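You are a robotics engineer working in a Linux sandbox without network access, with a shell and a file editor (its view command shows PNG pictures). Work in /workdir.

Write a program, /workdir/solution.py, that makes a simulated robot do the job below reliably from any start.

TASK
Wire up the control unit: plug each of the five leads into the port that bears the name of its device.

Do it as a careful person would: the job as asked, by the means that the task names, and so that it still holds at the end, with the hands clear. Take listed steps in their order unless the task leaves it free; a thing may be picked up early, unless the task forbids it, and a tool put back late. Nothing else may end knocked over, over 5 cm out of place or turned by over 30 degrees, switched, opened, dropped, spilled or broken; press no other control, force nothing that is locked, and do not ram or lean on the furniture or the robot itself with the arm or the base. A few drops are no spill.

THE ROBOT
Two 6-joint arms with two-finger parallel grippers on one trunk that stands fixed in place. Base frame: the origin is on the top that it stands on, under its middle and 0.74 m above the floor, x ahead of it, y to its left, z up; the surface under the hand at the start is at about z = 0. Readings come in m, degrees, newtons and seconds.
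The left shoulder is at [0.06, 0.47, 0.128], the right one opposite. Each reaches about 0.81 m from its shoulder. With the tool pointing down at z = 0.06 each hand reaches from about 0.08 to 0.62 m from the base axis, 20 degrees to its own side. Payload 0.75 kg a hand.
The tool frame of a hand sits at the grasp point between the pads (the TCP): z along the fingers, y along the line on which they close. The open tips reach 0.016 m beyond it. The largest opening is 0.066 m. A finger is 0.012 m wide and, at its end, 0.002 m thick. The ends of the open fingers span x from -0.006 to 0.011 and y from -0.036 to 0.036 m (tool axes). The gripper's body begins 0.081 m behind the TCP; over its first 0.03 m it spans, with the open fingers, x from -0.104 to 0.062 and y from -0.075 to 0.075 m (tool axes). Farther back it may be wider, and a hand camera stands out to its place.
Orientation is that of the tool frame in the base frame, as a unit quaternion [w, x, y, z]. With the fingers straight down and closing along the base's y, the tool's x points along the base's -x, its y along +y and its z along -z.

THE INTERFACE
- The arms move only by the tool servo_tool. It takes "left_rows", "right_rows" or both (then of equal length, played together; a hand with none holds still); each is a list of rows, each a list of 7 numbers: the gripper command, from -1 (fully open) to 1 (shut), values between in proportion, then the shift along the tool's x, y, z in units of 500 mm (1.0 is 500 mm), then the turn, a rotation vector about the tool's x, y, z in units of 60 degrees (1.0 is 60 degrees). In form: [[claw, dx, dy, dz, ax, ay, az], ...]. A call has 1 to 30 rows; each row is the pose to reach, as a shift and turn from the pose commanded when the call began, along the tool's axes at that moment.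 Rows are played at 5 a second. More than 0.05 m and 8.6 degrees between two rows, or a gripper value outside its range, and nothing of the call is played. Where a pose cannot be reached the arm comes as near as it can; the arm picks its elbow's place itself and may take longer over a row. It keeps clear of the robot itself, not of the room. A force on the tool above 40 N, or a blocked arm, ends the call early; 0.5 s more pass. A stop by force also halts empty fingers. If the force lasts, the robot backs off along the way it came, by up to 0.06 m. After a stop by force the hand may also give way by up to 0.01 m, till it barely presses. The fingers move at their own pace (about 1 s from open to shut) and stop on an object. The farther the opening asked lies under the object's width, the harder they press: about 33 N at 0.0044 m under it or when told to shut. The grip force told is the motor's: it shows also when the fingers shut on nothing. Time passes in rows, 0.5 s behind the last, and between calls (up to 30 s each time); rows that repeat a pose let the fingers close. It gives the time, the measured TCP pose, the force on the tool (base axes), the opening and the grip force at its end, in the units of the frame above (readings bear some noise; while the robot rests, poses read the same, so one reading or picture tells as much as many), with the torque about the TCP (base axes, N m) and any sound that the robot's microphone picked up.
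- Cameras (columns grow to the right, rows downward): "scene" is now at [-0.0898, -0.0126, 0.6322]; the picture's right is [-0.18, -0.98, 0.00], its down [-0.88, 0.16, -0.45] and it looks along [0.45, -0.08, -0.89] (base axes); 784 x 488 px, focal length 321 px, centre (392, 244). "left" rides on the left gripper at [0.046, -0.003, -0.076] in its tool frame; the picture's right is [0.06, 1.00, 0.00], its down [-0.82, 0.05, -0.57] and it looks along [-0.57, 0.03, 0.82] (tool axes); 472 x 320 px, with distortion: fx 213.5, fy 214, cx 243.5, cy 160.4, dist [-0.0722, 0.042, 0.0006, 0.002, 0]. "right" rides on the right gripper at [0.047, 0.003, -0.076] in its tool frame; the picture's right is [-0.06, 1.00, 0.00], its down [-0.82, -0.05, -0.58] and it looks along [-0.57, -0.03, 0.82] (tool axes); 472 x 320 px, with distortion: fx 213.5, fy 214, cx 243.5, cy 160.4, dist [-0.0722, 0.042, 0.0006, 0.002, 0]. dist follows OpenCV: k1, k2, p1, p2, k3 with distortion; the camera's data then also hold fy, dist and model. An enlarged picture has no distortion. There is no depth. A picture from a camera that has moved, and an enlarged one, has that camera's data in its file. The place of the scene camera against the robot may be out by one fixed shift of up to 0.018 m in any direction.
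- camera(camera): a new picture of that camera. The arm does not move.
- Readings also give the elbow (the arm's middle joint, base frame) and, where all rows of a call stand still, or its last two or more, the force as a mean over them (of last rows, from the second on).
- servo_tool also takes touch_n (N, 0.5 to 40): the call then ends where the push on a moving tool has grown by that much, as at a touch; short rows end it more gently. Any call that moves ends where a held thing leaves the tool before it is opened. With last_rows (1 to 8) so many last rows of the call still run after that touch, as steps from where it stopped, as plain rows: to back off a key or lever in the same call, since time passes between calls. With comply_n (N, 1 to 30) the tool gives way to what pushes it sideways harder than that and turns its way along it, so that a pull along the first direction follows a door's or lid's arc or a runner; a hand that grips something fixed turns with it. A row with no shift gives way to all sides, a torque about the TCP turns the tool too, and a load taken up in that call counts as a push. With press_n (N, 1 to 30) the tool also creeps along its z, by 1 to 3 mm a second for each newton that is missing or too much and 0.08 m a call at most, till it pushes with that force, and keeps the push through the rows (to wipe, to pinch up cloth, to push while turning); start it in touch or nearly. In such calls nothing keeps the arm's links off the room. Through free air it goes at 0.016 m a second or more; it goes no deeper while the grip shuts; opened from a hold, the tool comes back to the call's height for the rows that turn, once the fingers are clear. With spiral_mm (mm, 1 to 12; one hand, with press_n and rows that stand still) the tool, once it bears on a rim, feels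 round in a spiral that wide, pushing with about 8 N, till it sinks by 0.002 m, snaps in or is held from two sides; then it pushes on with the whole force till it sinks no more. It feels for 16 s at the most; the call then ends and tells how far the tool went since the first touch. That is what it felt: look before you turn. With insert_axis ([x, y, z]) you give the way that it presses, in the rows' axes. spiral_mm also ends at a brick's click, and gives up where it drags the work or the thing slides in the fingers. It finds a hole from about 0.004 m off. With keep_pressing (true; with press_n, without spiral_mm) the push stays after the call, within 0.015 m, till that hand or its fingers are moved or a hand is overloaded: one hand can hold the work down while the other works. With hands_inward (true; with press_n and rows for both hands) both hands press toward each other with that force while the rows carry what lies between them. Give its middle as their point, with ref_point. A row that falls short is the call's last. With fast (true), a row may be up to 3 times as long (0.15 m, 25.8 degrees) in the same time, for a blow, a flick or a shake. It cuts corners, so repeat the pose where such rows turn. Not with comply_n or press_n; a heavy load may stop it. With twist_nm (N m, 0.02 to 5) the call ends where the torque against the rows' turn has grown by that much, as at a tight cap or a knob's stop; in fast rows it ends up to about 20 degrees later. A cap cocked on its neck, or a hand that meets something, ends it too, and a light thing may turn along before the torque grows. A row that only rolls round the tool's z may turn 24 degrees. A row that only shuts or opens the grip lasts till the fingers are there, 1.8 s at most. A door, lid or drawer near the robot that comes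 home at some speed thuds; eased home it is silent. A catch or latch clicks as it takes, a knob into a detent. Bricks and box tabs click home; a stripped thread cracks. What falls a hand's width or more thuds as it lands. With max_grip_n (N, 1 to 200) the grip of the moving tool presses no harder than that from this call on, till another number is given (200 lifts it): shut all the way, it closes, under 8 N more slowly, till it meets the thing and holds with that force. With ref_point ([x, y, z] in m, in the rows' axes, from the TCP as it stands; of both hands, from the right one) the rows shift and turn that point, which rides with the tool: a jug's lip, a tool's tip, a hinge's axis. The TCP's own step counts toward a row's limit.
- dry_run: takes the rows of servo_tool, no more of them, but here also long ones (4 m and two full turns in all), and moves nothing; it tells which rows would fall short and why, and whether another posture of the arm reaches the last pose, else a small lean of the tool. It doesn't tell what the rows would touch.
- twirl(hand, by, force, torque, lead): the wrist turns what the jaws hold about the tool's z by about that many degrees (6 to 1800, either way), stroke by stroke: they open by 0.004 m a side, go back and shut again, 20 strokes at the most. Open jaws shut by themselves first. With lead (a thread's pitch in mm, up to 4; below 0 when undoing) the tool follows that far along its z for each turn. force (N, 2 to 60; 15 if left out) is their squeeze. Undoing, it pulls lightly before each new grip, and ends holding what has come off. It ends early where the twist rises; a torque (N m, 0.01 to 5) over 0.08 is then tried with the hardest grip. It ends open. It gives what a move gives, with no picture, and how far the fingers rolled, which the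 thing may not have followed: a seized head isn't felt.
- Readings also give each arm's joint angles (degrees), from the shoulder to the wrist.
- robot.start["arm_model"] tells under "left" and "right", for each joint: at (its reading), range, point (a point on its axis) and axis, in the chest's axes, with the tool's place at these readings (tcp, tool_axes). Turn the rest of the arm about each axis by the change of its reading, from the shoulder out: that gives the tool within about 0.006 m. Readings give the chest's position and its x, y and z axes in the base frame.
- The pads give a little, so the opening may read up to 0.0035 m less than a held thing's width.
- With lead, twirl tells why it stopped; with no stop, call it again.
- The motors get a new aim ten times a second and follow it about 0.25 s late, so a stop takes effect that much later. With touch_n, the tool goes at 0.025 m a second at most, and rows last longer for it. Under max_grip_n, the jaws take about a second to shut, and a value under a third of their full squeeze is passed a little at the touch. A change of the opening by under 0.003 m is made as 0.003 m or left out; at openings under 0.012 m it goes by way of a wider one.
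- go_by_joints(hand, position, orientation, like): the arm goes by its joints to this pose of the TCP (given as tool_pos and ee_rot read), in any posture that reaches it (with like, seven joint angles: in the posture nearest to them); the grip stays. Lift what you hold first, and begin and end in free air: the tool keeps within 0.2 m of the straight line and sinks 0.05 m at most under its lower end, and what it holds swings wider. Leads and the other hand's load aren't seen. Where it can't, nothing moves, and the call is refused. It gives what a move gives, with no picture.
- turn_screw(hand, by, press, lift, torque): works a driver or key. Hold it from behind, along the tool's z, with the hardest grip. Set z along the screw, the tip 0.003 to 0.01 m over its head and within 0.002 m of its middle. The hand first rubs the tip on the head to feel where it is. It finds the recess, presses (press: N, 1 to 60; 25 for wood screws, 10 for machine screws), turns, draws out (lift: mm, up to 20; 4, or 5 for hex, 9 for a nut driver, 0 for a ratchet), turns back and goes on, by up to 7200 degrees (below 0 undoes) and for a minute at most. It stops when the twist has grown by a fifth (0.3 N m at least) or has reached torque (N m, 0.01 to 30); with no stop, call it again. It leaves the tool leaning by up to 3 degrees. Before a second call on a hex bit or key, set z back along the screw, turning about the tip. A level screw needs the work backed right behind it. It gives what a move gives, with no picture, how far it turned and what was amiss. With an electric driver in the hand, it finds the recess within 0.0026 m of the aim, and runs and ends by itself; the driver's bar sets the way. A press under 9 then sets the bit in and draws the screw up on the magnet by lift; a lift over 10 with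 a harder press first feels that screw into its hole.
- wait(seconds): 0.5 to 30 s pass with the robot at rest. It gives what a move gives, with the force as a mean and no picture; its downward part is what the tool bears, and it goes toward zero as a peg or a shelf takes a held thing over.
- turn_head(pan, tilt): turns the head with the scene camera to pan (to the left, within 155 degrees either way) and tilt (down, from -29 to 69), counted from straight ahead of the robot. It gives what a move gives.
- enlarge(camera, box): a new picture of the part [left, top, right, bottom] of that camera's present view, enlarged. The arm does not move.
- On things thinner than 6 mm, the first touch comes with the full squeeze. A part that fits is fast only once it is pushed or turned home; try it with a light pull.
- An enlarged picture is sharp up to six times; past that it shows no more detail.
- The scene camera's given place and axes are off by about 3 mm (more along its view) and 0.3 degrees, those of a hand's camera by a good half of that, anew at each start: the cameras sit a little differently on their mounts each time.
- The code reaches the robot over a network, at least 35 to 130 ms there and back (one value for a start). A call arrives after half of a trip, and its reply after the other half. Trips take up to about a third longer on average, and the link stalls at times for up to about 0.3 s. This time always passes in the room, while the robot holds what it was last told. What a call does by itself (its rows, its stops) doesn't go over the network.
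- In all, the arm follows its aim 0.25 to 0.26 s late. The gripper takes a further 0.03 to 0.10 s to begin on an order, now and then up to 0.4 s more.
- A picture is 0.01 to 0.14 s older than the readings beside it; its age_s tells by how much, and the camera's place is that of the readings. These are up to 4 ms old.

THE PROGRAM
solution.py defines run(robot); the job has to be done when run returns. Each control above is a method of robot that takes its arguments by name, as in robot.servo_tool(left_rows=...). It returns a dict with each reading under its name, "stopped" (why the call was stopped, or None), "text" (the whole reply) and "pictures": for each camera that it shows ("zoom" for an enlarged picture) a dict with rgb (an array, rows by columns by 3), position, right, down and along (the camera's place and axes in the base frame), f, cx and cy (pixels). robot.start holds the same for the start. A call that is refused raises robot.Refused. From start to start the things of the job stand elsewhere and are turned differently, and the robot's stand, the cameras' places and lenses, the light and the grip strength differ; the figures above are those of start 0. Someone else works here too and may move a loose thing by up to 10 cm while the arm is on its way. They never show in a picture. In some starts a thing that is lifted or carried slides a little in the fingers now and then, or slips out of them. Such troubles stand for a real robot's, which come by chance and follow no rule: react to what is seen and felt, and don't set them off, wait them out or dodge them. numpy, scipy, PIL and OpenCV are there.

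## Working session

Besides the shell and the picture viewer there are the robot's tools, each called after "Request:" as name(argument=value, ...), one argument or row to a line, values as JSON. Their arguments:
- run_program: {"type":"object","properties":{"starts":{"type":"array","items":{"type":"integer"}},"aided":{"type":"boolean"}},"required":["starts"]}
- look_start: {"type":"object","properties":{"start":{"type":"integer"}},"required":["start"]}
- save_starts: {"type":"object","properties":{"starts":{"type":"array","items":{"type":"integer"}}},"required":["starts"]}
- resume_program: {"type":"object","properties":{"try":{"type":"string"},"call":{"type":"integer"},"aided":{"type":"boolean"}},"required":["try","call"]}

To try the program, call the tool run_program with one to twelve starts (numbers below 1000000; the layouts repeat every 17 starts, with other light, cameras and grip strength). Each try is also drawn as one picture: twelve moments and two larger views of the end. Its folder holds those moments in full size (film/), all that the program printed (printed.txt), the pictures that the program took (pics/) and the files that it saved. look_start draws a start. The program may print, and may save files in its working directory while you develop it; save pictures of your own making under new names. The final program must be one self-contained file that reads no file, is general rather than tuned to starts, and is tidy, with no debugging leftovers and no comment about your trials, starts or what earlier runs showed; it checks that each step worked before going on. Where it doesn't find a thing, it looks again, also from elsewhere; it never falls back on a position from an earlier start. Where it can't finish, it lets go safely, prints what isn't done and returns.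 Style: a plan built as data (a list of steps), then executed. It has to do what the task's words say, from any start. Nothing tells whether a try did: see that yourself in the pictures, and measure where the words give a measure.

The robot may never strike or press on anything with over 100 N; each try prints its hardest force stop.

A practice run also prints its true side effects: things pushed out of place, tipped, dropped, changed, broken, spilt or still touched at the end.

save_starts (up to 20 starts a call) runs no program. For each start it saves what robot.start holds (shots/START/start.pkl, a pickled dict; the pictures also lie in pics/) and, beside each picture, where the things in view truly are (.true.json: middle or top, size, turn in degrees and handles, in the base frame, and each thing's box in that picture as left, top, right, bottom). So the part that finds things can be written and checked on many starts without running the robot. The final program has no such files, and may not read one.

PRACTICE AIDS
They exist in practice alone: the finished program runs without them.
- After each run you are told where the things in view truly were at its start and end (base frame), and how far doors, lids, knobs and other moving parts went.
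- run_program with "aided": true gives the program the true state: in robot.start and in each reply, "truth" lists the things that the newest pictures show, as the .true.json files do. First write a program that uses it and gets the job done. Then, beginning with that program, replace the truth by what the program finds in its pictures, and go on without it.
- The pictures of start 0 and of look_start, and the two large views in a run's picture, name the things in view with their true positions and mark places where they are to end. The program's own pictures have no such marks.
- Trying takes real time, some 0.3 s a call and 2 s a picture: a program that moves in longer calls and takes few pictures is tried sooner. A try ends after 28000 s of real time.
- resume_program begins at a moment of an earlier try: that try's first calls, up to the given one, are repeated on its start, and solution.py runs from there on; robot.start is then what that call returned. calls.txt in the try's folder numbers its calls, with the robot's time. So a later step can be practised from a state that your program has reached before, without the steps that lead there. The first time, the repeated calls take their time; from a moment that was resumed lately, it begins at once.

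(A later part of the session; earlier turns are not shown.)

```bash
cd /workdir && ls && cat build.sh && wc -l src/*.py && cat src/e_arm.py src/f_bench.py
```

```text
build.sh
dev.py
dv.py
exp.py
lay.py
lib0.py
mont.py
pics
pics.py
plot.py
runs
shots
snaps.py
solution.py
src
src_old
start0
t1.py
t10.py
t11.py
t12.py
t13.py
t14.py
t15.py
t16.py
t17.py
t18.py
t19.py
t2.py
t20.py
t21.py
t22.py
t23.py
t3.py
t4.py
t5.py
t6.py
t7.py
t8.py
t9.py
top.npy
units.pkl
view
vis.py
#!/bin/bash
cd /workdir
if [ "$1" = final ]; then cat src/[a-y]_*.py | grep -v '#dbg$' > solution.py; else cat src/[a-z]_*.py > solution.py; fi
python3 -c "import ast;ast.parse(open('/workdir/solution.py').read())" && wc -l solution.py
  213 src/a_geo.py
   90 src/b_panel.py
  176 src/c_plug.py
   83 src/d_names.py
  184 src/e_arm.py
  184 src/f_bench.py
  312 src/g_wiring.py
   55 src/h_plan.py
   27 src/z_dbg.py
 1324 total
# ---------------------------------------------------------------- the robot

class Link:
    """Calls the robot and keeps its latest readings."""

    def __init__(self, robot):
        self.robot, self.readings = robot, dict(robot.start)

    def call(self, control, **arguments):
        try:
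            reply = getattr(self.robot, control)(**arguments)
        except self.robot.Refused as refusal:
            raise Trouble(f"{control} was refused: {refusal}") from refusal
        self.readings.update(reply)
        return reply

    def enlarge(self, camera, points):
        """A picture of the part of a camera's view that holds the points, which are in the camera's frame."""
        lens = View(self.robot.start["pictures"][camera])
        pixels = lens.pixels(np.asarray(points))
        low, high = pixels.min(0), pixels.max(0)
        size = lens.size * np.clip(np.max((high - low) / lens.size), 1 / 6, 0.9)
        corner = np.clip((low + high - size) / 2, 0, lens.size - size)
        box = [int(edge) for edge in np.r_[corner, corner + size]]
        return View(self.call("enlarge", camera=camera, box=box)["pictures"]["zoom"])


def tool_pose(point, heading, tilt=0.0, roll=0.0):
    """A pose of the hand whose fingers lean from straight down toward the heading."""
    return frame(turn(heading * UP) @ turn((np.pi - tilt) * LEFT) @ turn(roll * UP), point)


class Arm:
    """One arm: its kinematics, the joint angles that it was last aimed at, and its moves."""

    JOINTS = [0, 1, 3, 4, 5, 6]
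    # The joints are soft: the aim leads each by its sag, by its play in the way it moves, and by load over stiffness.
    SAG = np.array([0, -1.1, -0.48, -0.27, 0, 0]) * DEG
    PLAY = np.array([0.1, 0.8, 0.35, 0.2, 0.21, 0.17]) * DEG
    STIFFNESS = np.array([250, 260, 260, 62, 145, 9.5])
    WIDEST = 66 * MM

    def __init__(self, link, side):
        self.link, self.side = link, side
        start = link.robot.start
        model = start["arm_model"][side]
        chest = frame(np.transpose(start["chest axes"]), start["chest position"])
        self.zero = np.array(model["at"])[self.JOINTS] * DEG
        self.limits = np.array(model["range"])[self.JOINTS].T * DEG
        self.pivots = apply(chest, model["point"])[self.JOINTS]
        self.axes = unit(np.array(model["axis"])[self.JOINTS] @ chest[:3, :3].T)
        self.tool = chest @ frame(Rotation.from_matrix(np.transpose(model["tool_axes"])).as_matrix(), model["tcp"])
        self.mount = inv(self.pose) @ View(start["pictures"][side]).pose
        self.aim, self.claw = self.joints, -1.0
        self.offset = np.zeros(3)  # from where the head's camera sees a thing to where this arm reads it

    def reading(self, name):
        return np.array(self.link.readings[f"{self.side}_{name}"])

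    @property
    def pose(self):
        return frame(Rotation.from_quat(np.roll(self.reading("ee_rot"), -1)).as_matrix(), self.reading("tool_pos"))

    @property
    def joints(self):
        read = self.reading("joint angles")[self.JOINTS] * DEG
        try:
            return self.solve(self.pose, read, margin=-5 * DEG)
        except Trouble:
            return read

    @property
    def holding(self):
        return self.claw == 1 and 12 * MM < self.reading("grip_width") < 24 * MM

    def forward(self, joints):
        """The hand's pose at these joint angles, and its Jacobian."""
        pose, pivots, axes = np.eye(4), [], []
        for pivot, axis, axes_turned in zip(self.pivots, self.axes, turn(self.axes * (joints - self.zero)[:, None])):
            pivots.append(apply(pose, pivot))
            axes.append(pose[:3, :3] @ axis)
            pose = pose @ frame(axes_turned, pivot - axes_turned @ pivot)
        pose = pose @ self.tool
        return pose, np.vstack([np.cross(axes, pose[:3, 3] - pivots).T, np.transpose(axes)])

    def solve(self, goal, joints, margin=3 * DEG):
        """The joint angles near the given ones that put the hand at the goal."""
        weight = np.repeat([1, 0.2], 3)
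        for _ in range(60):
            pose, jacobian = self.forward(joints)
            error, jacobian = weight * gap(pose, goal), weight[:, None] * jacobian
            if norm(error) < 2e-5:
                return joints
            step = np.linalg.solve(jacobian.T @ jacobian + 1e-5 * np.eye(6), jacobian.T @ error)
            joints = np.clip(joints + step * min(1, 0.4 / abs(step).max()),
                             self.limits[0] + margin, self.limits[1] - margin)
        raise Trouble(f"a pose is out of the {self.side} arm's reach")

    def reach(self, goal, joints, *further):
        """Like solve, for one pose after another; gives no postures if any is out of reach."""
        postures = []
        try:
            for pose in (goal, *further):
                postures.append(joints := self.solve(pose, joints))
        except Trouble:
            return []
        return postures

    def swing(self, *postures, pace=1.0):
        """Move through these joint angles, each joint at an even rate."""
        path = [self.aim]
        for goal in postures:
            start = path[-1]
            poses = [self.forward(joints)[0] for joints in np.linspace(start, goal, 9)]
            steps = np.array([gap(a, b) for a, b in zip(poses, poses[1:])])
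            rows = 8 * max(norm(steps[:, :3], axis=1).max() / 0.04, norm(steps[:, 3:], axis=1).max() / (7.5 * DEG))
            path += list(np.linspace(start, goal, int(rows / pace) + 2)[1:])
        for first in range(1, len(path), 30):
            self.play(path[first:first + 30])

    def slide(self, *goals, pace=1.0):
        """Move the hand through these poses along straight lines."""
        path = [self.aim]
        for goal in goals:
            start = self.forward(path[-1])[0]
            step = gap(start, goal)
            count = int(max(norm(step[:3]) / 0.038, norm(step[3:]) / (7 * DEG)) / pace) + 1
            for part in np.arange(1, count + 1) / count:
                path.append(self.solve(nudge(part * step, start[:3, 3]) @ start, path[-1]))
        self.swing(*path[1:])

    def correct(self, goal):
        """Shift the aim by as much as the hand is away from the goal, having taken up the joints' play."""
        joints = self.joints
        move = self.solve(goal, joints) - joints
        way = np.clip(move / (0.15 * DEG), -1, 1)
        slack = way * np.maximum(0.8 * self.PLAY - np.sign(way) * (self.aim - joints - self.SAG), 0)
        self.swing(self.aim + slack, self.aim + slack + move, pace=0.5)

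    def push(self, goals, force, point):
        """Move the hand through these poses while it pushes with a force at a point."""
        joints, aims = self.joints, []
        for goal in goals:
            before, joints = joints, self.solve(goal, joints)
            pose, jacobian = self.forward(joints)
            load = jacobian.T @ np.r_[force, np.cross(point - pose[:3, 3], force)] / self.STIFFNESS
            way = joints - before + np.linalg.solve(jacobian, np.r_[2 * MM * unit(force), 0, 0, 0])
            lead = self.SAG + load + self.PLAY * np.tanh(way / (0.3 * DEG))
            aims += [before + lead, joints + lead]
        self.swing(*aims, pace=0.4)

    def relax(self):
        """Stop pushing."""
        self.swing(self.joints + self.SAG)

    def play(self, path):
        start = inv(self.forward(self.aim)[0])
        moves = [start @ self.forward(joints)[0] for joints in path]
        rows = [np.r_[self.claw, move[:3, 3] / 0.5, turn_of(move[:3, :3]) / (60 * DEG)].tolist() for move in moves]
        reply = self.link.call("servo_tool", **{f"{self.side}_rows": rows})
        self.aim = self.joints if reply["stopped"] else path[-1]
        if reply["stopped"]:
            raise Trouble(f"the {self.side} arm was stopped: {reply['stopped']}")

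    def settle(self):
        """Tell the robot the aim outright, so that moves counted from it do not drift."""
        pose = self.forward(self.aim)[0]
        self.link.call("go_by_joints", hand=self.side, position=pose[:3, 3].tolist(),
                       orientation=np.roll(Rotation.from_matrix(pose[:3, :3]).as_quat(), 1).tolist(),
                       like=np.insert(self.aim / DEG, 2, 0).tolist())

    def set_opening(self, width):
        """The fingers go to this width with the next move."""
        self.claw = float(np.clip(1 - 2 * width / self.WIDEST, -1, 1))

    def grip(self, width):
        self.set_opening(width)
        self.play([self.aim])

    def look_at(self, points):
        """A picture from the hand's camera that holds the points, which are in the hand's frame."""
        return self.link.enlarge(self.side, apply(inv(self.mount), points))


# ---------------------------------------------------------------- the bench

# Postures near which the arms work, as angles of the six joints.
UPRIGHT = np.array([55, 15, 75, 0, 90, 0]) * DEG
GRASPING = np.array([70, 28, 100, -50, 50, -75]) * DEG
PLUGGING = np.array([55, 28, 85, -56, 47, 95]) * DEG
SEATED = 11.2 * MM


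class Lead:
    """A lead's port, the tint of its plug, and where that was first and last seen."""

    def __init__(self, port, sighting):
        self.port, self.tint, self.home, self.last = port, sighting.tint, sighting.pose, sighting
        self.plugged = False

    def claim(self, sighting):
        """How well a sighting suits this lead's plug."""
        unmoved = norm((sighting.pose - self.last.pose)[:3, 3]) < 10 * MM
        return sighting.quality - 0.5 * tint_gap(sighting.tint, self.tint) + 0.1 * unmoved


def tint_gap(a, b):
    return norm(hue_stressed(a - b))


class Bench:
    """The robot and what it has learnt about the things before it; poses are as the head's camera sees them."""

    def __init__(self, robot):
        self.link = Link(robot)
        self.arms = [Arm(self.link, side) for side in ("left", "right")]
        self.head = self.panel = self.names = self.labels = None
        self.leads, self.false_sightings = [], []

    def park(self, arm):
        arm.swing(arm.solve(tool_pose([0.26, np.copysign(0.42, arm.pivots[0, 1]), 0.25], 0), UPRIGHT))
        arm.settle()

    def clear_view(self):
        for arm in self.arms:
            self.park(arm)

    def overview(self, points):
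        """A picture from the head's camera that holds the points."""
        view = self.link.enlarge("scene", apply(inv(self.head), points))
        view.pose = self.head
        return view

    def hover(self, arm, point):
        """Hold a hand's camera high above a point, with the fingers out of its way."""
        arm.set_opening(0)
        heading = heading_of(point - arm.pivots[0]) / 2
        for tilt in (15, 25, 35, 45):
            pose = tool_pose(np.zeros(3), heading, tilt * DEG, np.pi)
            pose[:3, 3] = point * [1, 1, 0] + 0.3 * UP - pose[:3, :3] @ arm.mount[:3, 3]
            if joints := arm.reach(pose, GRASPING):
                return arm.swing(*joints)
        raise Trouble(f"the {arm.side} hand cannot look from there")

    def find_unit(self):
        for pan, tilt in ((0, 55), (25, 50), (-25, 50)):
            self.link.call("turn_head", pan=pan, tilt=tilt)
            view = self.link.enlarge("scene", corners(shift(UP), 2, 2))
            self.head, rough = view.pose, spot_unit(view)
            view = self.overview(corners(rough @ shift(0.015 * AHEAD), 0.06, 0.17))
            guess = inv(self.head) @ rough
            panel, shares = fit_panel([view], guess, guess[:3, 3], np.repeat([10 * MM, 1 * DEG], 3))
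            if shares.mean() > 0.6:
                self.head = shift((UNIT_TOP - (self.head @ panel)[2, 3]) * UP) @ self.head
                self.panel, self.names = panel, port_names(view, panel)
                log('unit', self.unit[:3, 3] * 1000, self.heading / DEG, shares)  #dbg
                return
        raise Trouble("the control unit is not in sight")

    @property
    def heading(self):
        return heading_of((self.head @ self.panel)[:3, 0])

    @property
    def unit(self):
        return level_frame((self.head @ self.panel)[:3, 3], self.heading)

    def on_table(self, ahead, left):
        return self.unit @ shift([ahead, left, -UNIT_TOP])

    def label_views(self):
        """Pictures of the labels on either side, with the unit's pose in each: from the head, then from above."""
        for side in (1, -1):
            yield side, self.overview(corners(shift(0.03 * UP) @ self.on_table(0.05, side * 0.32), 0.05, 0.16)), self.panel
        for side, arm in ((-1, self.arms[1]), (1, self.arms[0])):
            try:
                self.hover(arm, self.on_table(0.04, side * 0.22)[:3, 3])
                in_hand = inv(arm.pose) @ self.unit
                views = [arm.look_at(corners(in_hand, 0.06, 0.3)), arm.look_at(corners(in_hand @ shift([0.02, side * 0.07, 0]), 0.05, 0.11))]
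                guess = inv(arm.mount) @ in_hand
                panel, _ = recognise_panel(views, guess, guess[:3, 3], np.repeat([15 * MM, 3 * DEG], 3), self.names)
                view = arm.look_at(corners(arm.mount @ panel @ shift([0.05, side * 0.32, -0.02]), 0.05, 0.15))
            except Trouble as trouble:
                print(f"No view of the labels from the {arm.side} hand: {trouble}")
                view = None
            self.park(arm)
            if view:
                yield side, view, panel

    def read_labels(self):
        labels = []
        for side, view, panel in self.label_views():
            labels += spot_labels(view, panel, side, self.names)
            self.labels = [label for label in settle_labels(labels) if label.score > 0.72]
            log('labels', [(l.port, l.score, l.place[:2] * 1000) for l in settle_labels(labels)])  #dbg
            if len(self.labels) == PORTS:
                break
        if len(self.labels) < PORTS - 1:
            raise Trouble("too few labels can be read")

    def sightings(self, first):
        """What may be loose plugs, gathered look by look: from the head, then from the hands."""
        areas = [first, (self.on_table(-0.17, 0), (0.17, 0.3)), (self.unit @ shift(0.015 * AHEAD), (0.06, 0.16))]
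        areas += [(self.on_table(ahead, left), (0.15, 0.18)) for ahead in (-0.06, -0.26) for left in (-0.28, 0, 0.28)]
        found = []
        for arm, (plane, half_size) in [(None, area) for area in areas] + list(zip(self.arms, areas[1:2] * 2)):
            if arm:
                self.hover(arm, plane[:3, 3])
                view = arm.look_at(corners(inv(arm.pose) @ shift(arm.offset) @ plane, *half_size))
                view.pose = shift(-arm.offset) @ view.pose
                self.park(arm)
            else:
                view = self.overview(corners(plane, *half_size))
            found, pooled = [], found + spot_plugs(view, plane, half_size)
            for sighting in sorted(pooled, key=lambda sighting: -sighting.quality):
                if all(norm((sighting.pose - other.pose)[:3, 3]) > 17 * MM for other in found + self.false_sightings):
                    found.append(sighting)
            yield found

    def match_leads(self):
        """Tell by the leads' colours which plug belongs to which device; shorter spans are to be wired first."""
        places = {label.port: label.place for label in self.labels}
        views = {side: self.overview(corners(self.on_table(-0.09, side * 0.32), 0.06, 0.17)) for side in (1, -1)}
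        for sightings in self.sightings((self.on_table(-0.15, 0), (0.13, 0.23))):
            sightings = [sighting for sighting in sightings if sighting.quality > 0.55]
            if len(sightings) < PORTS:
                continue
            costs = np.tile([2 * max(0.68 - sighting.quality, 0) for sighting in sightings], (PORTS, 1))
            for port, place in places.items():
                costs[port] += lead_mismatch(views[np.sign(place[1])], self.panel, place, [s.tint for s in sightings])
            ports, chosen = linear_sum_assignment(costs)
            log('match', costs[:, chosen].round(2).tolist(), [(sightings[k].quality, sightings[k].tint) for k in chosen])  #dbg
            if costs[ports, chosen].max() < 0.4:
                leads = [Lead(port, sightings[k]) for port, k in zip(ports, chosen)]
                self.leads = sorted(leads, key=lambda lead: norm(places.get(lead.port, LEFT) - port_centre(lead.port)))
                return
        raise Trouble("not every device's plug is in sight")

    @property
    def loose(self):
        return [lead for lead in self.leads if not lead.plugged]

    def find_plug(self, lead):
        """Look for a lead's plug until it is clearly seen; no sighting can stand for two loose plugs."""
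        best = None
        for sightings in self.sightings((lead.last.pose @ shift(-BODY_RADIUS * UP), (0.12, 0.15))):
            claims = np.array([[other.claim(sighting) for sighting in sightings] for other in self.loose])
            for row, column in zip(*linear_sum_assignment(np.maximum(claims, 0.4), maximize=True)):
                if self.loose[row] is lead and claims[row, column] > 0.4:
                    best = sightings[column]
            if best and lead.claim(best) > 0.6:
                break
        if not best:
            raise Trouble("its plug is not in sight")
        log('plug', best.pose[:3, 3] * 1000, heading_of(best.pose[:3, 0]) / DEG, best.tint, best.quality, 'moved', norm((best.pose - lead.last.pose)[:3, 3]) * 1000)  #dbg
        lead.last = best

    def inspect(self):
        """Check from the head that the plugs are still home."""
        view = self.overview(corners(self.unit @ shift(0.02 * UP), 0.04, 0.14, 0.03))
        _, rings = fit_panel([view], self.panel, self.panel[:3, 3], np.repeat([0.1 * MM, 0.01 * DEG], 3))
        for lead in self.leads:
            tip, _, share = fit_standing_plug(view, self.panel, lead.port)
            log('inspect', lead.port, lead.plugged, apply(inv(self.panel), tip)[2] * 1000, share, rings[lead.port])  #dbg
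            if rings[lead.port] > 0.92:
                lead.plugged = False
```

```bash
cd /workdir && cat src/g_wiring.py src/h_plan.py src/z_dbg.py
```

```text
# ---------------------------------------------------------------- wiring one lead

# The hand's poses in the frame of a lying plug. To be plugged in, it is taken from behind with the camera
# straight above it; one that lies awkwardly is first taken from above and laid down afresh.
GRASP = tool_pose([-4 * MM, 0, 5.8 * MM], 0, 38 * DEG, np.pi)
TOP_GRASPS = [tool_pose([0, 0, 8 * MM], 0, 0, roll) for roll in (np.pi, 0)]
OPENING = 35 * MM
PANEL_SIGMA = np.repeat([8 * MM, 3 * DEG], 3)


def strain(joints):
    """How near a posture is to a stretched elbow or a straight wrist."""
    return (max(0, 65 * DEG - joints[2]) / (15 * DEG)) ** 2 + (max(0, 40 * DEG - joints[4]) / (8 * DEG)) ** 2


def raised(pose, height):
    return shift(height * UP) @ pose


class Wiring:
    """The steps that take one lead's plug from where it lies into its port."""

    def __init__(self, bench, lead):
        self.bench, self.lead = bench, lead
        self.arm = self.heading = None
        self.way = []  # the postures through which the plug was carried, the first being where it can be let go
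        self.tip = self.axis = self.panel = None  # the held plug and the unit, in the frame of the hand's camera
        self.seen_from = None

    # ------------------------------------------------ picking up

    def find(self):
        self.bench.find_plug(self.lead)

    def over_port(self, arm, heading, height):
        """The hand's pose when the plug points down at its port from a height."""
        middle = apply(self.bench.unit, port_centre(self.lead.port)) + arm.offset + (height + TIP_TO_MIDDLE) * UP
        return frame(turn(heading * UP) @ turn(np.pi / 2 * LEFT) @ turn(np.pi * AHEAD), middle) @ GRASP

    def options(self, plug):
        """The arms that can take a plug lying like this into its port, each with its strain and heading there."""
        place = inv(self.bench.unit) @ plug
        if place[0, 3] > -0.05 or abs(heading_of(place[:3, 0])) > 70 * DEG:
            return
        for arm in self.bench.arms:
            grasp = shift(arm.offset) @ plug @ GRASP
            if taking := arm.reach(grasp, GRASPING, raised(grasp, 0.12)):
                for slant in np.arange(-25, 26, 5) * DEG:
                    heading = self.bench.heading + slant
                    if plugging := arm.reach(self.over_port(arm, heading, -0.015), PLUGGING, self.over_port(arm, heading, 0.08)):
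                        cost = max(map(strain, taking)) + max(map(strain, plugging)) + (slant / (15 * DEG)) ** 2
                        if cost < 14:
                            yield cost, arm, heading

    def lay_out(self):
        """See to it that the plug lies so that an arm can plug it in, and choose that arm."""
        if not list(self.options(self.lead.last.pose)):
            self.lay_afresh()
            self.find()
        options = list(self.options(self.lead.last.pose))
        if not options:
            raise Trouble("neither arm can take its plug to the port")
        cost, self.arm, self.heading = min(options, key=lambda option: option[0])
        log('arm', self.arm.side, cost, (self.heading - self.bench.heading) / DEG, self.arm.offset * 1000)  #dbg

    def lay_afresh(self):
        bench, plug = self.bench, self.lead.last.pose
        others = [other.last.pose[:3, 3] for other in bench.loose if other is not self.lead]
        spots = [level_frame(self.lead.home[:3, 3], bench.heading) @ shift([-back, aside, 0])
                 for back in (0, 0.04) for aside in (0, 0.05, -0.05, 0.1, -0.1)]
        spots = [spot for spot in spots if all(norm(spot[:3, 3] - other) > 45 * MM for other in others)]
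        for spot in filter(lambda spot: list(self.options(spot)), spots):
            for arm in sorted(bench.arms, key=lambda arm: norm(plug[:3, 3] - arm.pivots[0])):
                for grasp in TOP_GRASPS:
                    taking, laying = (shift(arm.offset) @ pose @ grasp for pose in (plug, spot))
                    start, end = (arm.reach(pose, UPRIGHT, raised(pose, 0.07)) for pose in (taking, laying))
                    if start and end and abs(start[0][5] - end[0][5]) < 220 * DEG:
                        self.arm = arm
                        self.take(grasp, start[0], 0.07)
                        arm.swing(end[1], pace=0.6)
                        self.way = end
                        self.lead.last = self.lead.last._replace(pose=spot)
                        return self.let_go()
        raise Trouble("neither arm can reach its plug")

    def spot_from_hand(self, expected):
        """The plug's pose as the arm reads it, if the hand's camera finds it near where it is expected."""
        arm, lead = self.arm, self.lead
        view = arm.look_at(corners(inv(arm.pose) @ expected, 0.06, 0.07))
        sightings = [sighting for sighting in spot_plugs(view, raised(expected, -BODY_RADIUS), (0.08, 0.08))
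                     if sighting.quality > 0.58 and norm((sighting.pose - expected)[:3, 3]) < 40 * MM]
        log('near', [((s.pose[:3, 3] - expected[:3, 3]) * 1000, s.tint, s.quality) for s in sightings])  #dbg
        for sighting in sorted(sightings, key=lambda sighting: tint_gap(sighting.tint, lead.last.tint) - sighting.quality):
            rival = min(tint_gap(sighting.tint, other.last.tint) for other in self.bench.loose)
            if tint_gap(sighting.tint, lead.last.tint) < min(rival + 0.08, 0.6) and norm(gap(expected, sighting.pose)[3:]) < 25 * DEG:
                return sighting.pose
        if lead.last.quality < 0.65:
            self.bench.false_sightings.append(lead.last)
        raise Trouble("its plug is not where it was seen")

    def follow(self, plug):
        """The pose of the lying plug after a new look from the hand."""
        arm = self.arm
        view = arm.look_at(corners(inv(arm.pose) @ plug, 0.042, 0.025))
        guess = inv(view.pose) @ plug
        tip, axis, share = search_plug(view, apply(guess, TIP_TO_MIDDLE * AHEAD), guess[:3, 0], np.array([3 * MM, 3 * MM, 4 * MM, 0.05, 0.06]))
        log('  follow', share)  #dbg
        if share < 0.5:
            raise Trouble("its plug went out of sight under the hand")
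        return level_frame(apply(view.pose, tip - TIP_TO_MIDDLE * axis), heading_of(view.pose[:3, :3] @ axis))

    def take(self, grasp, posture, lift):
        """Bring the hand down over the plug by sight, grip it and lift it."""
        arm = self.arm
        plug = shift(arm.offset) @ self.lead.last.pose
        arm.set_opening(OPENING)
        arm.swing(*(arm.solve(raised(plug @ grasp, height), posture) for height in (lift, 0.06)))
        plug = self.follow(self.spot_from_hand(plug))
        for height in np.array([24, 11, -1.5, -1.5, -1.5]) * MM:
            arm.correct(raised(plug @ grasp, height))
            plug = self.follow(plug)
            error = apply(inv(plug), arm.pose[:3, 3]) - grasp[:3, 3]
            log(' down', error * 1000, 'z', plug[2, 3] * 1000, arm.reading('ft_force'))  #dbg
            if error[2] < 1.5 * MM and norm(error[:2]) < 4 * MM:
                break
            if height < 0:
                arm.correct(raised(plug @ grasp, 8 * MM))
        else:
            raise Trouble("the fingers do not get down beside its plug")
        if arm.reading("ft_force")[2] > 6:
            arm.relax()
        if not arm.offset.any():
            arm.offset = (plug - self.lead.last.pose)[:3, 3]
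        arm.grip(0)
        log(' shut', arm.reading('grip_width') * 1000, arm.reading('finger_force'), arm.reading('ft_force'))  #dbg
        self.check_hold()
        self.way = [arm.joints, arm.solve(raised(arm.pose, lift), arm.joints)]
        arm.slide(raised(arm.pose, lift), pace=0.7)
        self.check_hold()

    def check_hold(self):
        if not self.arm.holding:
            raise Trouble("its plug is not in the fingers")

    def pick(self):
        self.take(GRASP, GRASPING, 0.11)

    # ------------------------------------------------ carrying

    def carry(self):
        """Stand the plug up over its port, turning the hand while it hangs so that the lead stays under it."""
        arm = self.arm
        point = self.bench.on_table(-0.14, port_centre(self.lead.port)[1])[:3, 3] + 0.15 * UP
        outward = (point - arm.pivots[0]) * [1, 1, 0]
        point -= max(0, norm(outward) - 0.54) * unit(outward)
        lean = nudge(np.r_[0, 0, 0, 12 * DEG * np.cross(unit(outward), UP)], point)
        hanging = [arm.solve(lean @ tool_pose(point, heading_of(self.lead.last.pose[:3, 0]), 0, np.pi), UPRIGHT - [0, 0, 0, 0, 0, 2]),
                   arm.solve(lean @ tool_pose(point, self.heading), UPRIGHT + [0, 0, 0, 0, 0, 1])]
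        high = arm.solve(shift(-0.02 * self.bench.unit[:3, 0]) @ self.over_port(arm, self.heading, 0.075), PLUGGING)
        arm.swing(*hanging, high)
        self.way += [*hanging, high]
        self.check_hold()
        self.bench.snapshot()  #dbg
        held = inv(GRASP @ arm.mount)
        self.tip, self.axis = apply(held, TIP_TO_MIDDLE * AHEAD), held[:3, 0]
        self.measure_plug(self.wide_view())
        slid = apply(inv(held), self.tip - TIP_TO_MIDDLE * self.axis)
        log(' slid', slid * 1000)  #dbg
        if abs(slid[0]) > 10 * MM or abs(slid[2]) > 6 * MM or self.axis @ held[:3, 0] < np.cos(18 * DEG):
            raise Trouble("its plug has slid too far in the fingers")
        arm.slide(raised(self.over_port(arm, self.heading, 0.025), slid[0]), pace=0.5)
        view = self.wide_view()
        guess = inv(view.pose) @ shift(arm.offset) @ self.bench.unit
        self.panel, _ = recognise_panel([view], guess, self.tip, PANEL_SIGMA, self.bench.names)
        self.seen_from = view.pose
        log(' offset', arm.offset * 1000, (apply(view.pose @ self.panel, port_centre(self.lead.port)) - apply(self.bench.unit, port_centre(self.lead.port))) * 1000, gap(guess, self.panel)[3:] / DEG)  #dbg
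        port = port_centre(self.lead.port)
        arm.offset = apply(view.pose @ self.panel, port) - apply(self.bench.unit, port)

    # ------------------------------------------------ plugging in

    def wide_view(self):
        return self.arm.look_at(corners(inv(GRASP), 0.06, 0.1))

    def measure_plug(self, view):
        """Find anew just how the plug sits in the fingers."""
        arm = self.arm
        tip, axis, _ = search_plug(view, self.tip, self.axis, np.array([6 * MM, 2 * MM, 4 * MM, 0.03, 0.12]))
        ends = [arm.look_at(apply(arm.mount, corners(shift(tip - back * axis), 0.009, 0.009))) for back in (6 * MM, 48 * MM)]
        self.tip, self.axis, share = fit_held_plug(ends, tip, axis)
        log('  held', self.tip * 1000, self.axis[[0, 2]] / DEG, share)  #dbg
        if share < 0.5:
            raise Trouble("its plug cannot be made out in the fingers")

    def look_at_panel(self):
        view = self.wide_view()
        guess = inv(view.pose) @ self.seen_from @ self.panel
        self.panel, shares = fit_panel([view], guess, self.tip, PANEL_SIGMA)
        if shares.sum() < 1.2:
            self.panel, shares = recognise_panel([view], guess, self.tip, PANEL_SIGMA, self.bench.names)
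        self.seen_from = view.pose
        self.shares = shares  #dbg
        return view

    def look(self, closely=False):
        """Look at the plug and its port; a plug that has shifted in the air is measured anew."""
        view = self.look_at_panel()
        tip, axis, share = fit_plug([view], self.tip, self.axis, np.array([3 * MM, 1 * MM, 0.03 * MM, 0.01, 0.001]))
        if closely or (self.miss[2] > 0 and (share < 0.7 or norm(tip - self.tip) > 0.8 * MM)):
            self.measure_plug(view)
        elif self.miss[2] < 0:
            self.tip, self.axis = tip, axis
        log('  tip', self.miss * 1000, 'dir', (self.axis @ self.panel[:3, :3])[:2] / DEG, 'cam', self.tip * 1000, share, 'rings', self.shares.sum(), 'F', self.arm.reading('ft_force'))  #dbg
        self.check_hold()

    @property
    def miss(self):
        """Where the plug's tip is from the middle of its port, in the unit's frame."""
        return apply(inv(self.panel), self.tip) - port_centre(self.lead.port)

    def steered(self, miss, twist=0.0):
        """The hand's pose that has the plug upright, turned about its axis, and its tip at this miss."""
        up = self.panel[:3, 2]
        step = np.r_[self.panel[:3, :3] @ (miss - self.miss), np.cross(up, self.axis) + twist * up]
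        return self.arm.pose @ self.arm.mount @ nudge(step, self.tip) @ inv(self.arm.mount)

    def press(self, force, twist=0.0):
        """Push the plug straight down; twisting it to and fro keeps it from jamming."""
        arm = self.arm
        camera = arm.pose @ arm.mount
        twists = [0, twist, -twist, 0] if twist else [0]
        arm.push([self.steered(self.miss * UP, angle) for angle in twists], -force * (camera @ self.panel)[:3, 2], apply(camera, self.tip))
        log('  press', force, twist / DEG)  #dbg
        self.look()

    def enter(self):
        """Guide the tip into the port by sight; after landing on the rim, try again a little aside."""
        self.look(closely=True)
        self.arm.correct(self.steered(15 * MM * UP))
        self.look()
        for aside in np.array([[0, 0, 0], [0, 0, 0], [1.4, 0, 0], [-1.4, 0, 0], [2.6, 0, 0], [-2.6, 0, 0]]) * MM:
            for height in np.array([9, 5, 2.5, 2.5, 2.5, 2.5]) * MM:
                self.arm.correct(self.steered(aside + height * UP))
                self.look()
                if self.miss[2] < 4 * MM and norm((self.miss - aside)[:2]) < 0.9 * MM:
                    break
            self.arm.correct(self.steered(aside - 3 * MM * UP))
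            self.look()
            if self.miss[2] > -1.5 * MM:
                self.press(5, 3 * DEG)
            if self.miss[2] < -1.5 * MM and norm(self.miss[:2]) < 4 * MM:
                return
            self.arm.correct(self.steered(13 * MM * UP))
            self.look(closely=True)
        raise Trouble("its plug does not find the port")

    def seat(self):
        """Push the plug home and see that it stays there when let go; if not, take a new grip."""
        arm = self.arm
        for _ in range(3):
            for force, twist in VARIANT(self):  #dbg
                was = self.miss[2]
                self.press(force, twist * DEG)
                if max(was, self.miss[2]) < -SEATED:
                    break
            arm.relax()
            arm.grip(OPENING)
            view = self.look_at_panel()
            self.tip, self.axis, share = fit_standing_plug(view, self.panel, self.lead.port)
            log(' stands', self.miss * 1000, share)  #dbg
            if share < 0.45:
                raise Trouble("its plug did not stay in the port")
            if self.miss[2] < -SEATED:
                self.lead.plugged = True
                return
            arm.grip(0)
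            self.look()
        raise Trouble("its plug does not go home")

    # ------------------------------------------------ letting go

    def withdraw(self):
        """Draw the open hand back from the port, low at first so as to pass under the lead."""
        arm = self.arm
        pose, forward = arm.pose, turn(self.heading * UP)[:, 0]
        self.way = []
        arm.slide(*(shift(up * UP - back * forward) @ pose for back, up in ((0.03, 0.012), (0.06, 0.05), (0.09, 0.15))), pace=0.6)
        self.bench.park(arm)

    def let_go(self):
        """End any step safely: lay down a held plug, open the hand and take it away."""
        arm = self.arm
        if arm is None:
            return self.bench.clear_view()
        if arm.holding and self.way:
            if len(self.way) > 2:
                arm.slide(raised(arm.pose, 0.03), pace=0.3)
            arm.swing(*self.way[:0:-1])
            place = arm.forward(self.way[0])[0]
            arm.correct(raised(place, 0.02))
            arm.correct(raised(place, 0.002))
        arm.grip(OPENING)
        if len(self.way) > 2 and self.panel is not None and arm.pose[2, 3] > UNIT_TOP:
            return self.withdraw()
        for height in (0.12, 0.06):
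            if arm.reach(raised(arm.pose, height), arm.joints):
                arm.slide(raised(arm.pose, height), pace=0.6)
                break
        self.way = []
        self.bench.park(arm)


# ---------------------------------------------------------------- the plan

Task = namedtuple("Task", "name steps recover")
TRIES, ROUNDS = 3, 3


def survey_plan(bench):
    steps = [bench.clear_view, bench.find_unit, bench.read_labels, bench.match_leads]
    return [Task("Finding the unit, the devices and their plugs", steps, bench.clear_view)]


def wiring_plan(bench):
    plan = []
    for lead in bench.loose:
        job = Wiring(bench, lead)
        steps = [job.find, job.lay_out, job.pick, job.carry, job.enter, job.seat, job.withdraw]
        plan.append(Task(f"The lead for {port_name(lead)}", steps, job.let_go))
    return plan + [Task("Checking the plugs", [bench.inspect], bench.clear_view)]


def port_name(lead):
    return f"port {lead.port + 1} from the right"


def succeeds(name, steps):
    try:
        for step in steps:
            log('--', name[:20], step.__name__, NCALL[0], LINK[0].readings['time'])  #dbg
            step()
    except Trouble as trouble:
        print(f"{name}: {trouble}")
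        log('TROUBLE', name, trouble)  #dbg
        return False
    return True


def execute(plan):
    for task in plan:
        for _ in range(TRIES):
            if succeeds(task.name, task.steps):
                break
            any(succeeds(task.name, [task.recover]) for _ in range(TRIES))


def run(robot):
    bench = Bench(robot)
    execute(survey_plan(bench))
    for _ in range(ROUNDS):
        if bench.loose:
            execute(wiring_plan(bench))
    if not bench.leads:
        print("Not done: no lead is plugged in.")
    for lead in bench.loose:
        print(f"Not done: the lead for {port_name(lead)} is not plugged in.")
    bench.snapshot()  #dbg

import pickle
np.set_printoptions(precision=2, suppress=True, linewidth=250)
def _fmt(a):
    if isinstance(a, np.ndarray) and a.ndim == 0: a = float(a)
    if isinstance(a, (float, np.floating)): return '%.2f' % a
    if isinstance(a, np.ndarray): return '[' + ' '.join(('%.1f' if abs(a).max() > 1.5 else '%.2f') % x for x in a.ravel()) + ']'
    if isinstance(a, (list, tuple)): return '(' + ' '.join(_fmt(x) for x in a) + ')'
    return str(a)
def log(*a):
    with open('log.txt', 'a') as f: f.write(' '.join(_fmt(x) for x in a) + '\n')
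NCALL, LINK = [0], [None]
_call, _init = Link.call, Link.__init__
def _counted(self, control, **kw):
    NCALL[0] += 1
    r = _call(self, control, **kw)
    extra = [l for l in r['text'].split('\n') if l.startswith('heard')]
    if extra or r['stopped']: log('   !', NCALL[0], control, extra, r['stopped'])
    return r
def _made(self, robot): _init(self, robot); LINK[0] = self
Link.call, Link.__init__ = _counted, _made
Bench.snapshot = lambda self: (log('snapshot', NCALL[0] + 1), self.overview(corners(self.unit @ shift([-0.08, 0, 0]), 0.17, 0.3)))
def VARIANT(job):
    k = (job.lead.port + int(job.bench.unit[0, 3] * 1e5)) % 3
    log(' variant', k)
    t = (0, 4, 8)[k]
    return [(8, 0), (12, t), (15, t), (18, t), (21, t), (21, 8), (24, 8)]
```

```bash
cd /workdir && cat src/a_geo.py src/b_panel.py
```

```text
"""Plug each of the five leads into the port of the control unit that bears its device's name."""

from collections import namedtuple

import cv2
import numpy as np
from scipy import ndimage
from scipy.optimize import linear_sum_assignment
from scipy.spatial.transform import Rotation

MM = 1e-3
DEG = np.pi / 180
AHEAD, LEFT, UP = np.eye(3)
inv, norm = np.linalg.inv, np.linalg.norm


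class Trouble(Exception):
    """A step did not have the result it was meant to have."""


# ---------------------------------------------------------------- geometry

def unit(vectors):
    return vectors / np.maximum(norm(vectors, axis=-1, keepdims=True), 1e-12)


def dot(a, b):
    return np.sum(a * b, -1, keepdims=True)


def turn(vector):
    return Rotation.from_rotvec(vector).as_matrix()


def turn_of(matrix):
    return Rotation.from_matrix(matrix).as_rotvec()


def wrapped(angle):
    return (angle + np.pi) % (2 * np.pi) - np.pi


def frame(axes=np.eye(3), origin=(0, 0, 0)):
    pose = np.eye(4)
    pose[:3, :3], pose[:3, 3] = axes, origin
    return pose


def shift(offset):
    return frame(origin=offset)


def level_frame(origin, heading):
    return frame(turn(heading * UP), origin)


def heading_of(direction):
    return np.arctan2(direction[1], direction[0])


def apply(pose, points):
    return np.asarray(points) @ pose[:3, :3].T + pose[:3, 3]


def nudge(step, pivot):
    """The motion made of the shift step[:3] and the turn step[3:] about the pivot."""
    axes = turn(step[3:])
    return frame(axes, pivot - axes @ pivot + step[:3])


def corners(pose, *half_size):
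    """The corners of a rectangle or box about the origin of a frame."""
    half = np.pad(half_size, (0, 3 - len(half_size)))
    return apply(pose, half * (np.indices((2, 2, 2)).reshape(3, -1).T * 2 - 1))


def gap(start, goal):
    """The shift and turn that take one pose to another."""
    return np.r_[goal[:3, 3] - start[:3, 3], turn_of(goal[:3, :3] @ start[:3, :3].T)]


# ---------------------------------------------------------------- pictures

class View:
    """An undistorted picture with its camera."""

    def __init__(self, picture):
        self.rgb = np.asarray(picture["rgb"], np.float32)
        self.colour = np.log(self.rgb + 12)
        self.grey = np.log(self.rgb.mean(2) + 12)
        u, _, vt = np.linalg.svd(np.column_stack([picture[k] for k in ("right", "down", "along")]))
        self.pose = frame(u @ vt, picture["position"])
        self.f = float(picture["f"])
        self.centre = np.array([picture["cx"], picture["cy"]]) - 0.5
        self.size = np.array(self.grey.shape[::-1])

    def pixels(self, points):
        """Where points given in the camera's frame appear."""
        return self.centre + self.f * points[..., :2] / np.maximum(points[..., 2:], MM)

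    def inside(self, pixels, margin=2):
        return np.all((pixels >= margin) & (pixels <= self.size - 1 - margin), axis=-1)

    def scale(self, points):
        """Pixels to the millimetre at these points."""
        return MM * self.f / np.median(abs(points[..., 2]))

    def flattened(self, image, plane, xs, ys):
        """The image as seen square-on to a plane in the camera's frame, and which of it is in view."""
        points = apply(plane, np.stack(np.broadcast_arrays(xs[None, :], ys[:, None], 0.0), -1))
        pixels = self.pixels(points)
        blur = max(0.3, 0.4 * abs(xs[1] - xs[0]) / MM * self.scale(points))
        return sample(cv2.GaussianBlur(image, (0, 0), blur), pixels), self.inside(pixels, 0)


def sample(image, pixels):
    """Bilinear samples of an image at an array of pixels of any shape."""
    flat = np.clip(pixels, -1e4, 1e4).astype(np.float32).reshape(-1, 2)
    count = len(flat)
    flat = np.pad(flat, ((0, -count % 1024), (0, 0))).reshape(-1, 1024, 2)
    values = cv2.remap(image, flat, None, cv2.INTER_LINEAR, borderMode=cv2.BORDER_REPLICATE)
    return values.reshape((-1,) + image.shape[2:])[:count].reshape(pixels.shape[:-1] + image.shape[2:])


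def hue_stressed(colours):
    """Colours in a space where a change of hue counts for more than one of brightness."""
    grey = colours.mean(-1, keepdims=True)
    return grey / np.sqrt(3) + (colours - grey)


def climb(score, seeds, sigma, spreads=(0.4, 0.25, 0.15, 0.1, 0.05), tries=50):
    """Improve each seed by random steps that shrink; gives the results and their scores, best first."""
    rng = np.random.default_rng(0)
    for spread in spreads:
        trials = seeds[:, None] + rng.normal(size=(len(seeds), tries, len(sigma))) * sigma * spread
        trials[:, 0] = seeds
        scores = score(trials.reshape(-1, len(sigma))).reshape(len(seeds), tries)
        seeds = trials[np.arange(len(seeds)), scores.argmax(1)]
    order = np.argsort(-scores.max(1))
    return seeds[order], scores.max(1)[order]


def best_guesses(score, sigma, count, keep):
    guesses = np.random.default_rng(0).normal(size=(count, len(sigma))) * sigma
    guesses[0] = 0
    return guesses[np.argsort(-score(guesses))[:keep]]


def edge_slopes(image, pixels, normals, reach):
    """The slope of the image across each edge, at half-pixel steps within the reach."""
    offsets = np.arange(-reach - 1, reach + 1.01, 0.5)
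    tangents = normals[:, ::-1] * [1, -1]
    line = pixels[:, None] + offsets[:, None] * normals[:, None]
    values = sum(sample(image, line + t * tangents[:, None]) for t in (-1, 0, 1)) / 3
    return offsets[2:-2], (values[:, 4:] + values[:, 3:-1] - values[:, 1:-3] - values[:, :-4]) / 2


def edge_peaks(offsets, strength):
    """The offset and strength of the clearest edge in each row, nearer ones being preferred."""
    rows = np.arange(len(strength))
    best = np.argmax(strength * np.exp(-0.5 * (offsets / offsets[-1]) ** 2), 1)
    inner = np.clip(best, 1, len(offsets) - 2)
    a, b, c = (strength[rows, inner + k] for k in (-1, 0, 1))
    between = np.clip(0.5 * (a - c) / np.minimum(a - 2 * b + c, -1e-6), -1, 1)
    return offsets[inner] + 0.5 * between, np.where(best == inner, b, 0)


def edge_normals(view, points, tangents):
    pixels = view.pixels(points)
    return pixels, unit(view.pixels(points + 1e-4 * tangents) - pixels)[..., ::-1] * [1, -1]


def robust_step(jacobian, residual, weight, scale, prior_step, prior_sigma):
    """A least-squares step that ignores outliers and leans on a prior."""
    step = np.zeros(jacobian.shape[1])
    for widen in (4, 2, 1.4, 1, 1):
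        error = (residual - jacobian @ step) / (scale * widen)
        w = weight / (1 + error ** 2) ** 2 / scale ** 2
        hessian = jacobian.T @ (w[:, None] * jacobian) + np.diag(prior_sigma ** -2.0)
        step = np.linalg.solve(hessian, jacobian.T @ (w * residual) + prior_step / prior_sigma ** 2)
    return step


def fit_edges(views, outline, strength, sigma, reaches, state=None):
    """Fit a model's edges to pictures from one camera.

    outline(state) gives edge points and tangents in the camera's frame; strength(view, pixels, normals,
    reach, shown) gives offsets and how edge-like each is, from 0 to 1; reaches are in mm.
    Gives the state and, for each point, whether it is in view and whether an edge lies on it."""
    state = np.zeros(len(sigma)) if state is None else np.array(state)
    for reach_mm in reaches:
        points, tangents = outline(state)
        moved = np.array([outline(state + 1e-5 * e)[0] for e in np.eye(len(sigma))])
        parts, seen, found = [], np.zeros(len(points), bool), np.zeros(len(points), bool)
        for view in views:
            pixels, normals = edge_normals(view, points, tangents)
            shown = view.inside(pixels, 3)
            if not shown.any():
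                continue
            pixels, normals, per_mm = pixels[shown], normals[shown], view.scale(points[shown])
            reach = max(2.0, np.ceil(reach_mm * per_mm))
            offset, level = edge_peaks(*strength(view, pixels, normals, reach, shown))
            jacobian = np.sum((view.pixels(moved[:, shown]) - pixels) * normals, -1).T / 1e-5
            weight = np.clip((level - 0.1) / 0.25, 0, 1)
            parts.append((jacobian, offset, weight, np.full(len(offset), max(0.5, reach / 4))))
            seen |= shown
            found[shown] |= (weight > 0.3) & (abs(offset) < max(1.0, 0.12 * per_mm))
        if not parts:
            break
        state += robust_step(*(np.concatenate(p) for p in zip(*parts)), -state, sigma)
    return state, seen, found


# ---------------------------------------------------------------- the control unit
# Its frame lies on the middle port, with x toward the names and y along the row of ports.

PORTS, PITCH, RING_RADIUS, UNIT_TOP = 5, 56 * MM, 13.05 * MM, 50 * MM
ARROW = np.array([[19.9, 0, 0], [28.1, -5.3, 0], [28.1, 5.3, 0]]) * MM


def port_centre(port):
    return (port - PORTS // 2) * PITCH * LEFT


def spokes(count):
    angle = np.linspace(0, 2 * np.pi, count, endpoint=False)
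    return np.column_stack([np.cos(angle), np.sin(angle), 0 * angle])


def at_every_port(points):
    return np.vstack([points + port_centre(port) for port in range(PORTS)])


def panel_edges():
    """Points and tangents on the outlines of the rings and arrows, dark lying on the same side of each."""
    points, tangents = [RING_RADIUS * spokes(48)], [np.cross(spokes(48), UP)]
    for a, b in zip(ARROW, np.roll(ARROW, -1, 0)):
        points.append(a + np.outer([0.3, 0.5, 0.7], b - a))
        tangents.append(np.tile(unit(a - b), (3, 1)))
    return at_every_port(np.vstack(points)), np.tile(np.vstack(tangents), (PORTS, 1))


PANEL_POINTS, PANEL_TANGENTS = panel_edges()
PANEL_DARK = at_every_port(np.vstack([9.5 * MM * spokes(10), ARROW.mean(0), ARROW.mean(0)]))
PANEL_LIGHT = at_every_port(np.vstack([17 * MM * spokes(10), ARROW.mean(0) + np.outer([-9, 9], MM * LEFT)]))


def fit_panel(views, panel, pivot, sigma):
    """Refine the unit's pose in the camera's frame; also gives how much of each port's outline was found."""
    def outline(state):
        pose = nudge(state, pivot) @ panel
        return apply(pose, PANEL_POINTS), PANEL_TANGENTS @ pose[:3, :3].T

    def dark_to_light(view, pixels, normals, reach, shown):
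        offsets, slope = edge_slopes(view.grey, pixels, normals, reach)
        return offsets, 1.5 * slope

    state, _, found = fit_edges(views, outline, dark_to_light, sigma, (3, 2, 1, 0.5, 0.5))
    return nudge(state, pivot) @ panel, found.reshape(PORTS, -1).mean(1)


def search_panel(views, panel, pivot, sigma):
    """Like fit_panel, for a pose that is known only roughly."""
    view = views[0]
    pairs = apply(panel, np.stack([PANEL_DARK, PANEL_LIGHT])) - pivot
    image = cv2.GaussianBlur(view.grey, (0, 0), 1.0)

    def score(steps):
        moved = np.einsum("nij,abj->nabi", turn(steps[:, 3:]), pairs) + (pivot + steps[:, :3])[:, None, None]
        pixels = view.pixels(moved)
        values = sample(image, pixels)
        contrast = np.clip(values[:, 1] - values[:, 0], -0.4, 0.4) * view.inside(pixels).all(1)
        return contrast.sum(1) - 0.15 * np.sum((steps / sigma) ** 2, 1)

    steps, _ = climb(score, best_guesses(score, sigma, 6000, 40), sigma)
    fits = [fit_panel(views, nudge(step, pivot) @ panel, pivot, sigma) for step in steps[:4]]
    return max(fits, key=lambda fit: fit[1].sum())


def spot_unit(view):
    """The unit's rough pose in the base frame, as the best row of five dark rings in a wide picture."""
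    step = 2 * MM
    xs, ys = np.arange(0.2, 0.8, step), np.arange(-0.45, 0.45, step)
    grey, _ = view.flattened(view.grey, inv(view.pose) @ shift(UNIT_TOP * UP), xs, ys)
    radius = np.hypot(*np.mgrid[-10:11, -10:11]) * step

    def ring_mean(image, inner, outer):
        ring = ((radius > inner * MM) & (radius < outer * MM)).astype(np.float32)
        return cv2.filter2D(image, -1, ring / ring.sum())

    around = ring_mean(grey, 15, 19)
    unevenness = np.sqrt(np.maximum(ring_mean(grey ** 2, 15, 19) - around ** 2, 0))
    ringness = around - ring_mean(grey, 6, 11.5) - unevenness
    rows = []
    for heading in np.arange(-60, 61, 1.5) * DEG:
        offsets = at_every_port(np.zeros(3)) @ turn(heading * UP).T / step
        total = sum(ndimage.shift(ringness, -offset[1::-1], order=0, cval=-1) for offset in offsets)
        row, column = np.unravel_index(total.argmax(), total.shape)
        rows.append((total.max(), xs[column], ys[row], heading))
    _, x, y, heading = max(rows)
    return level_frame([x, y, UNIT_TOP], heading)
```

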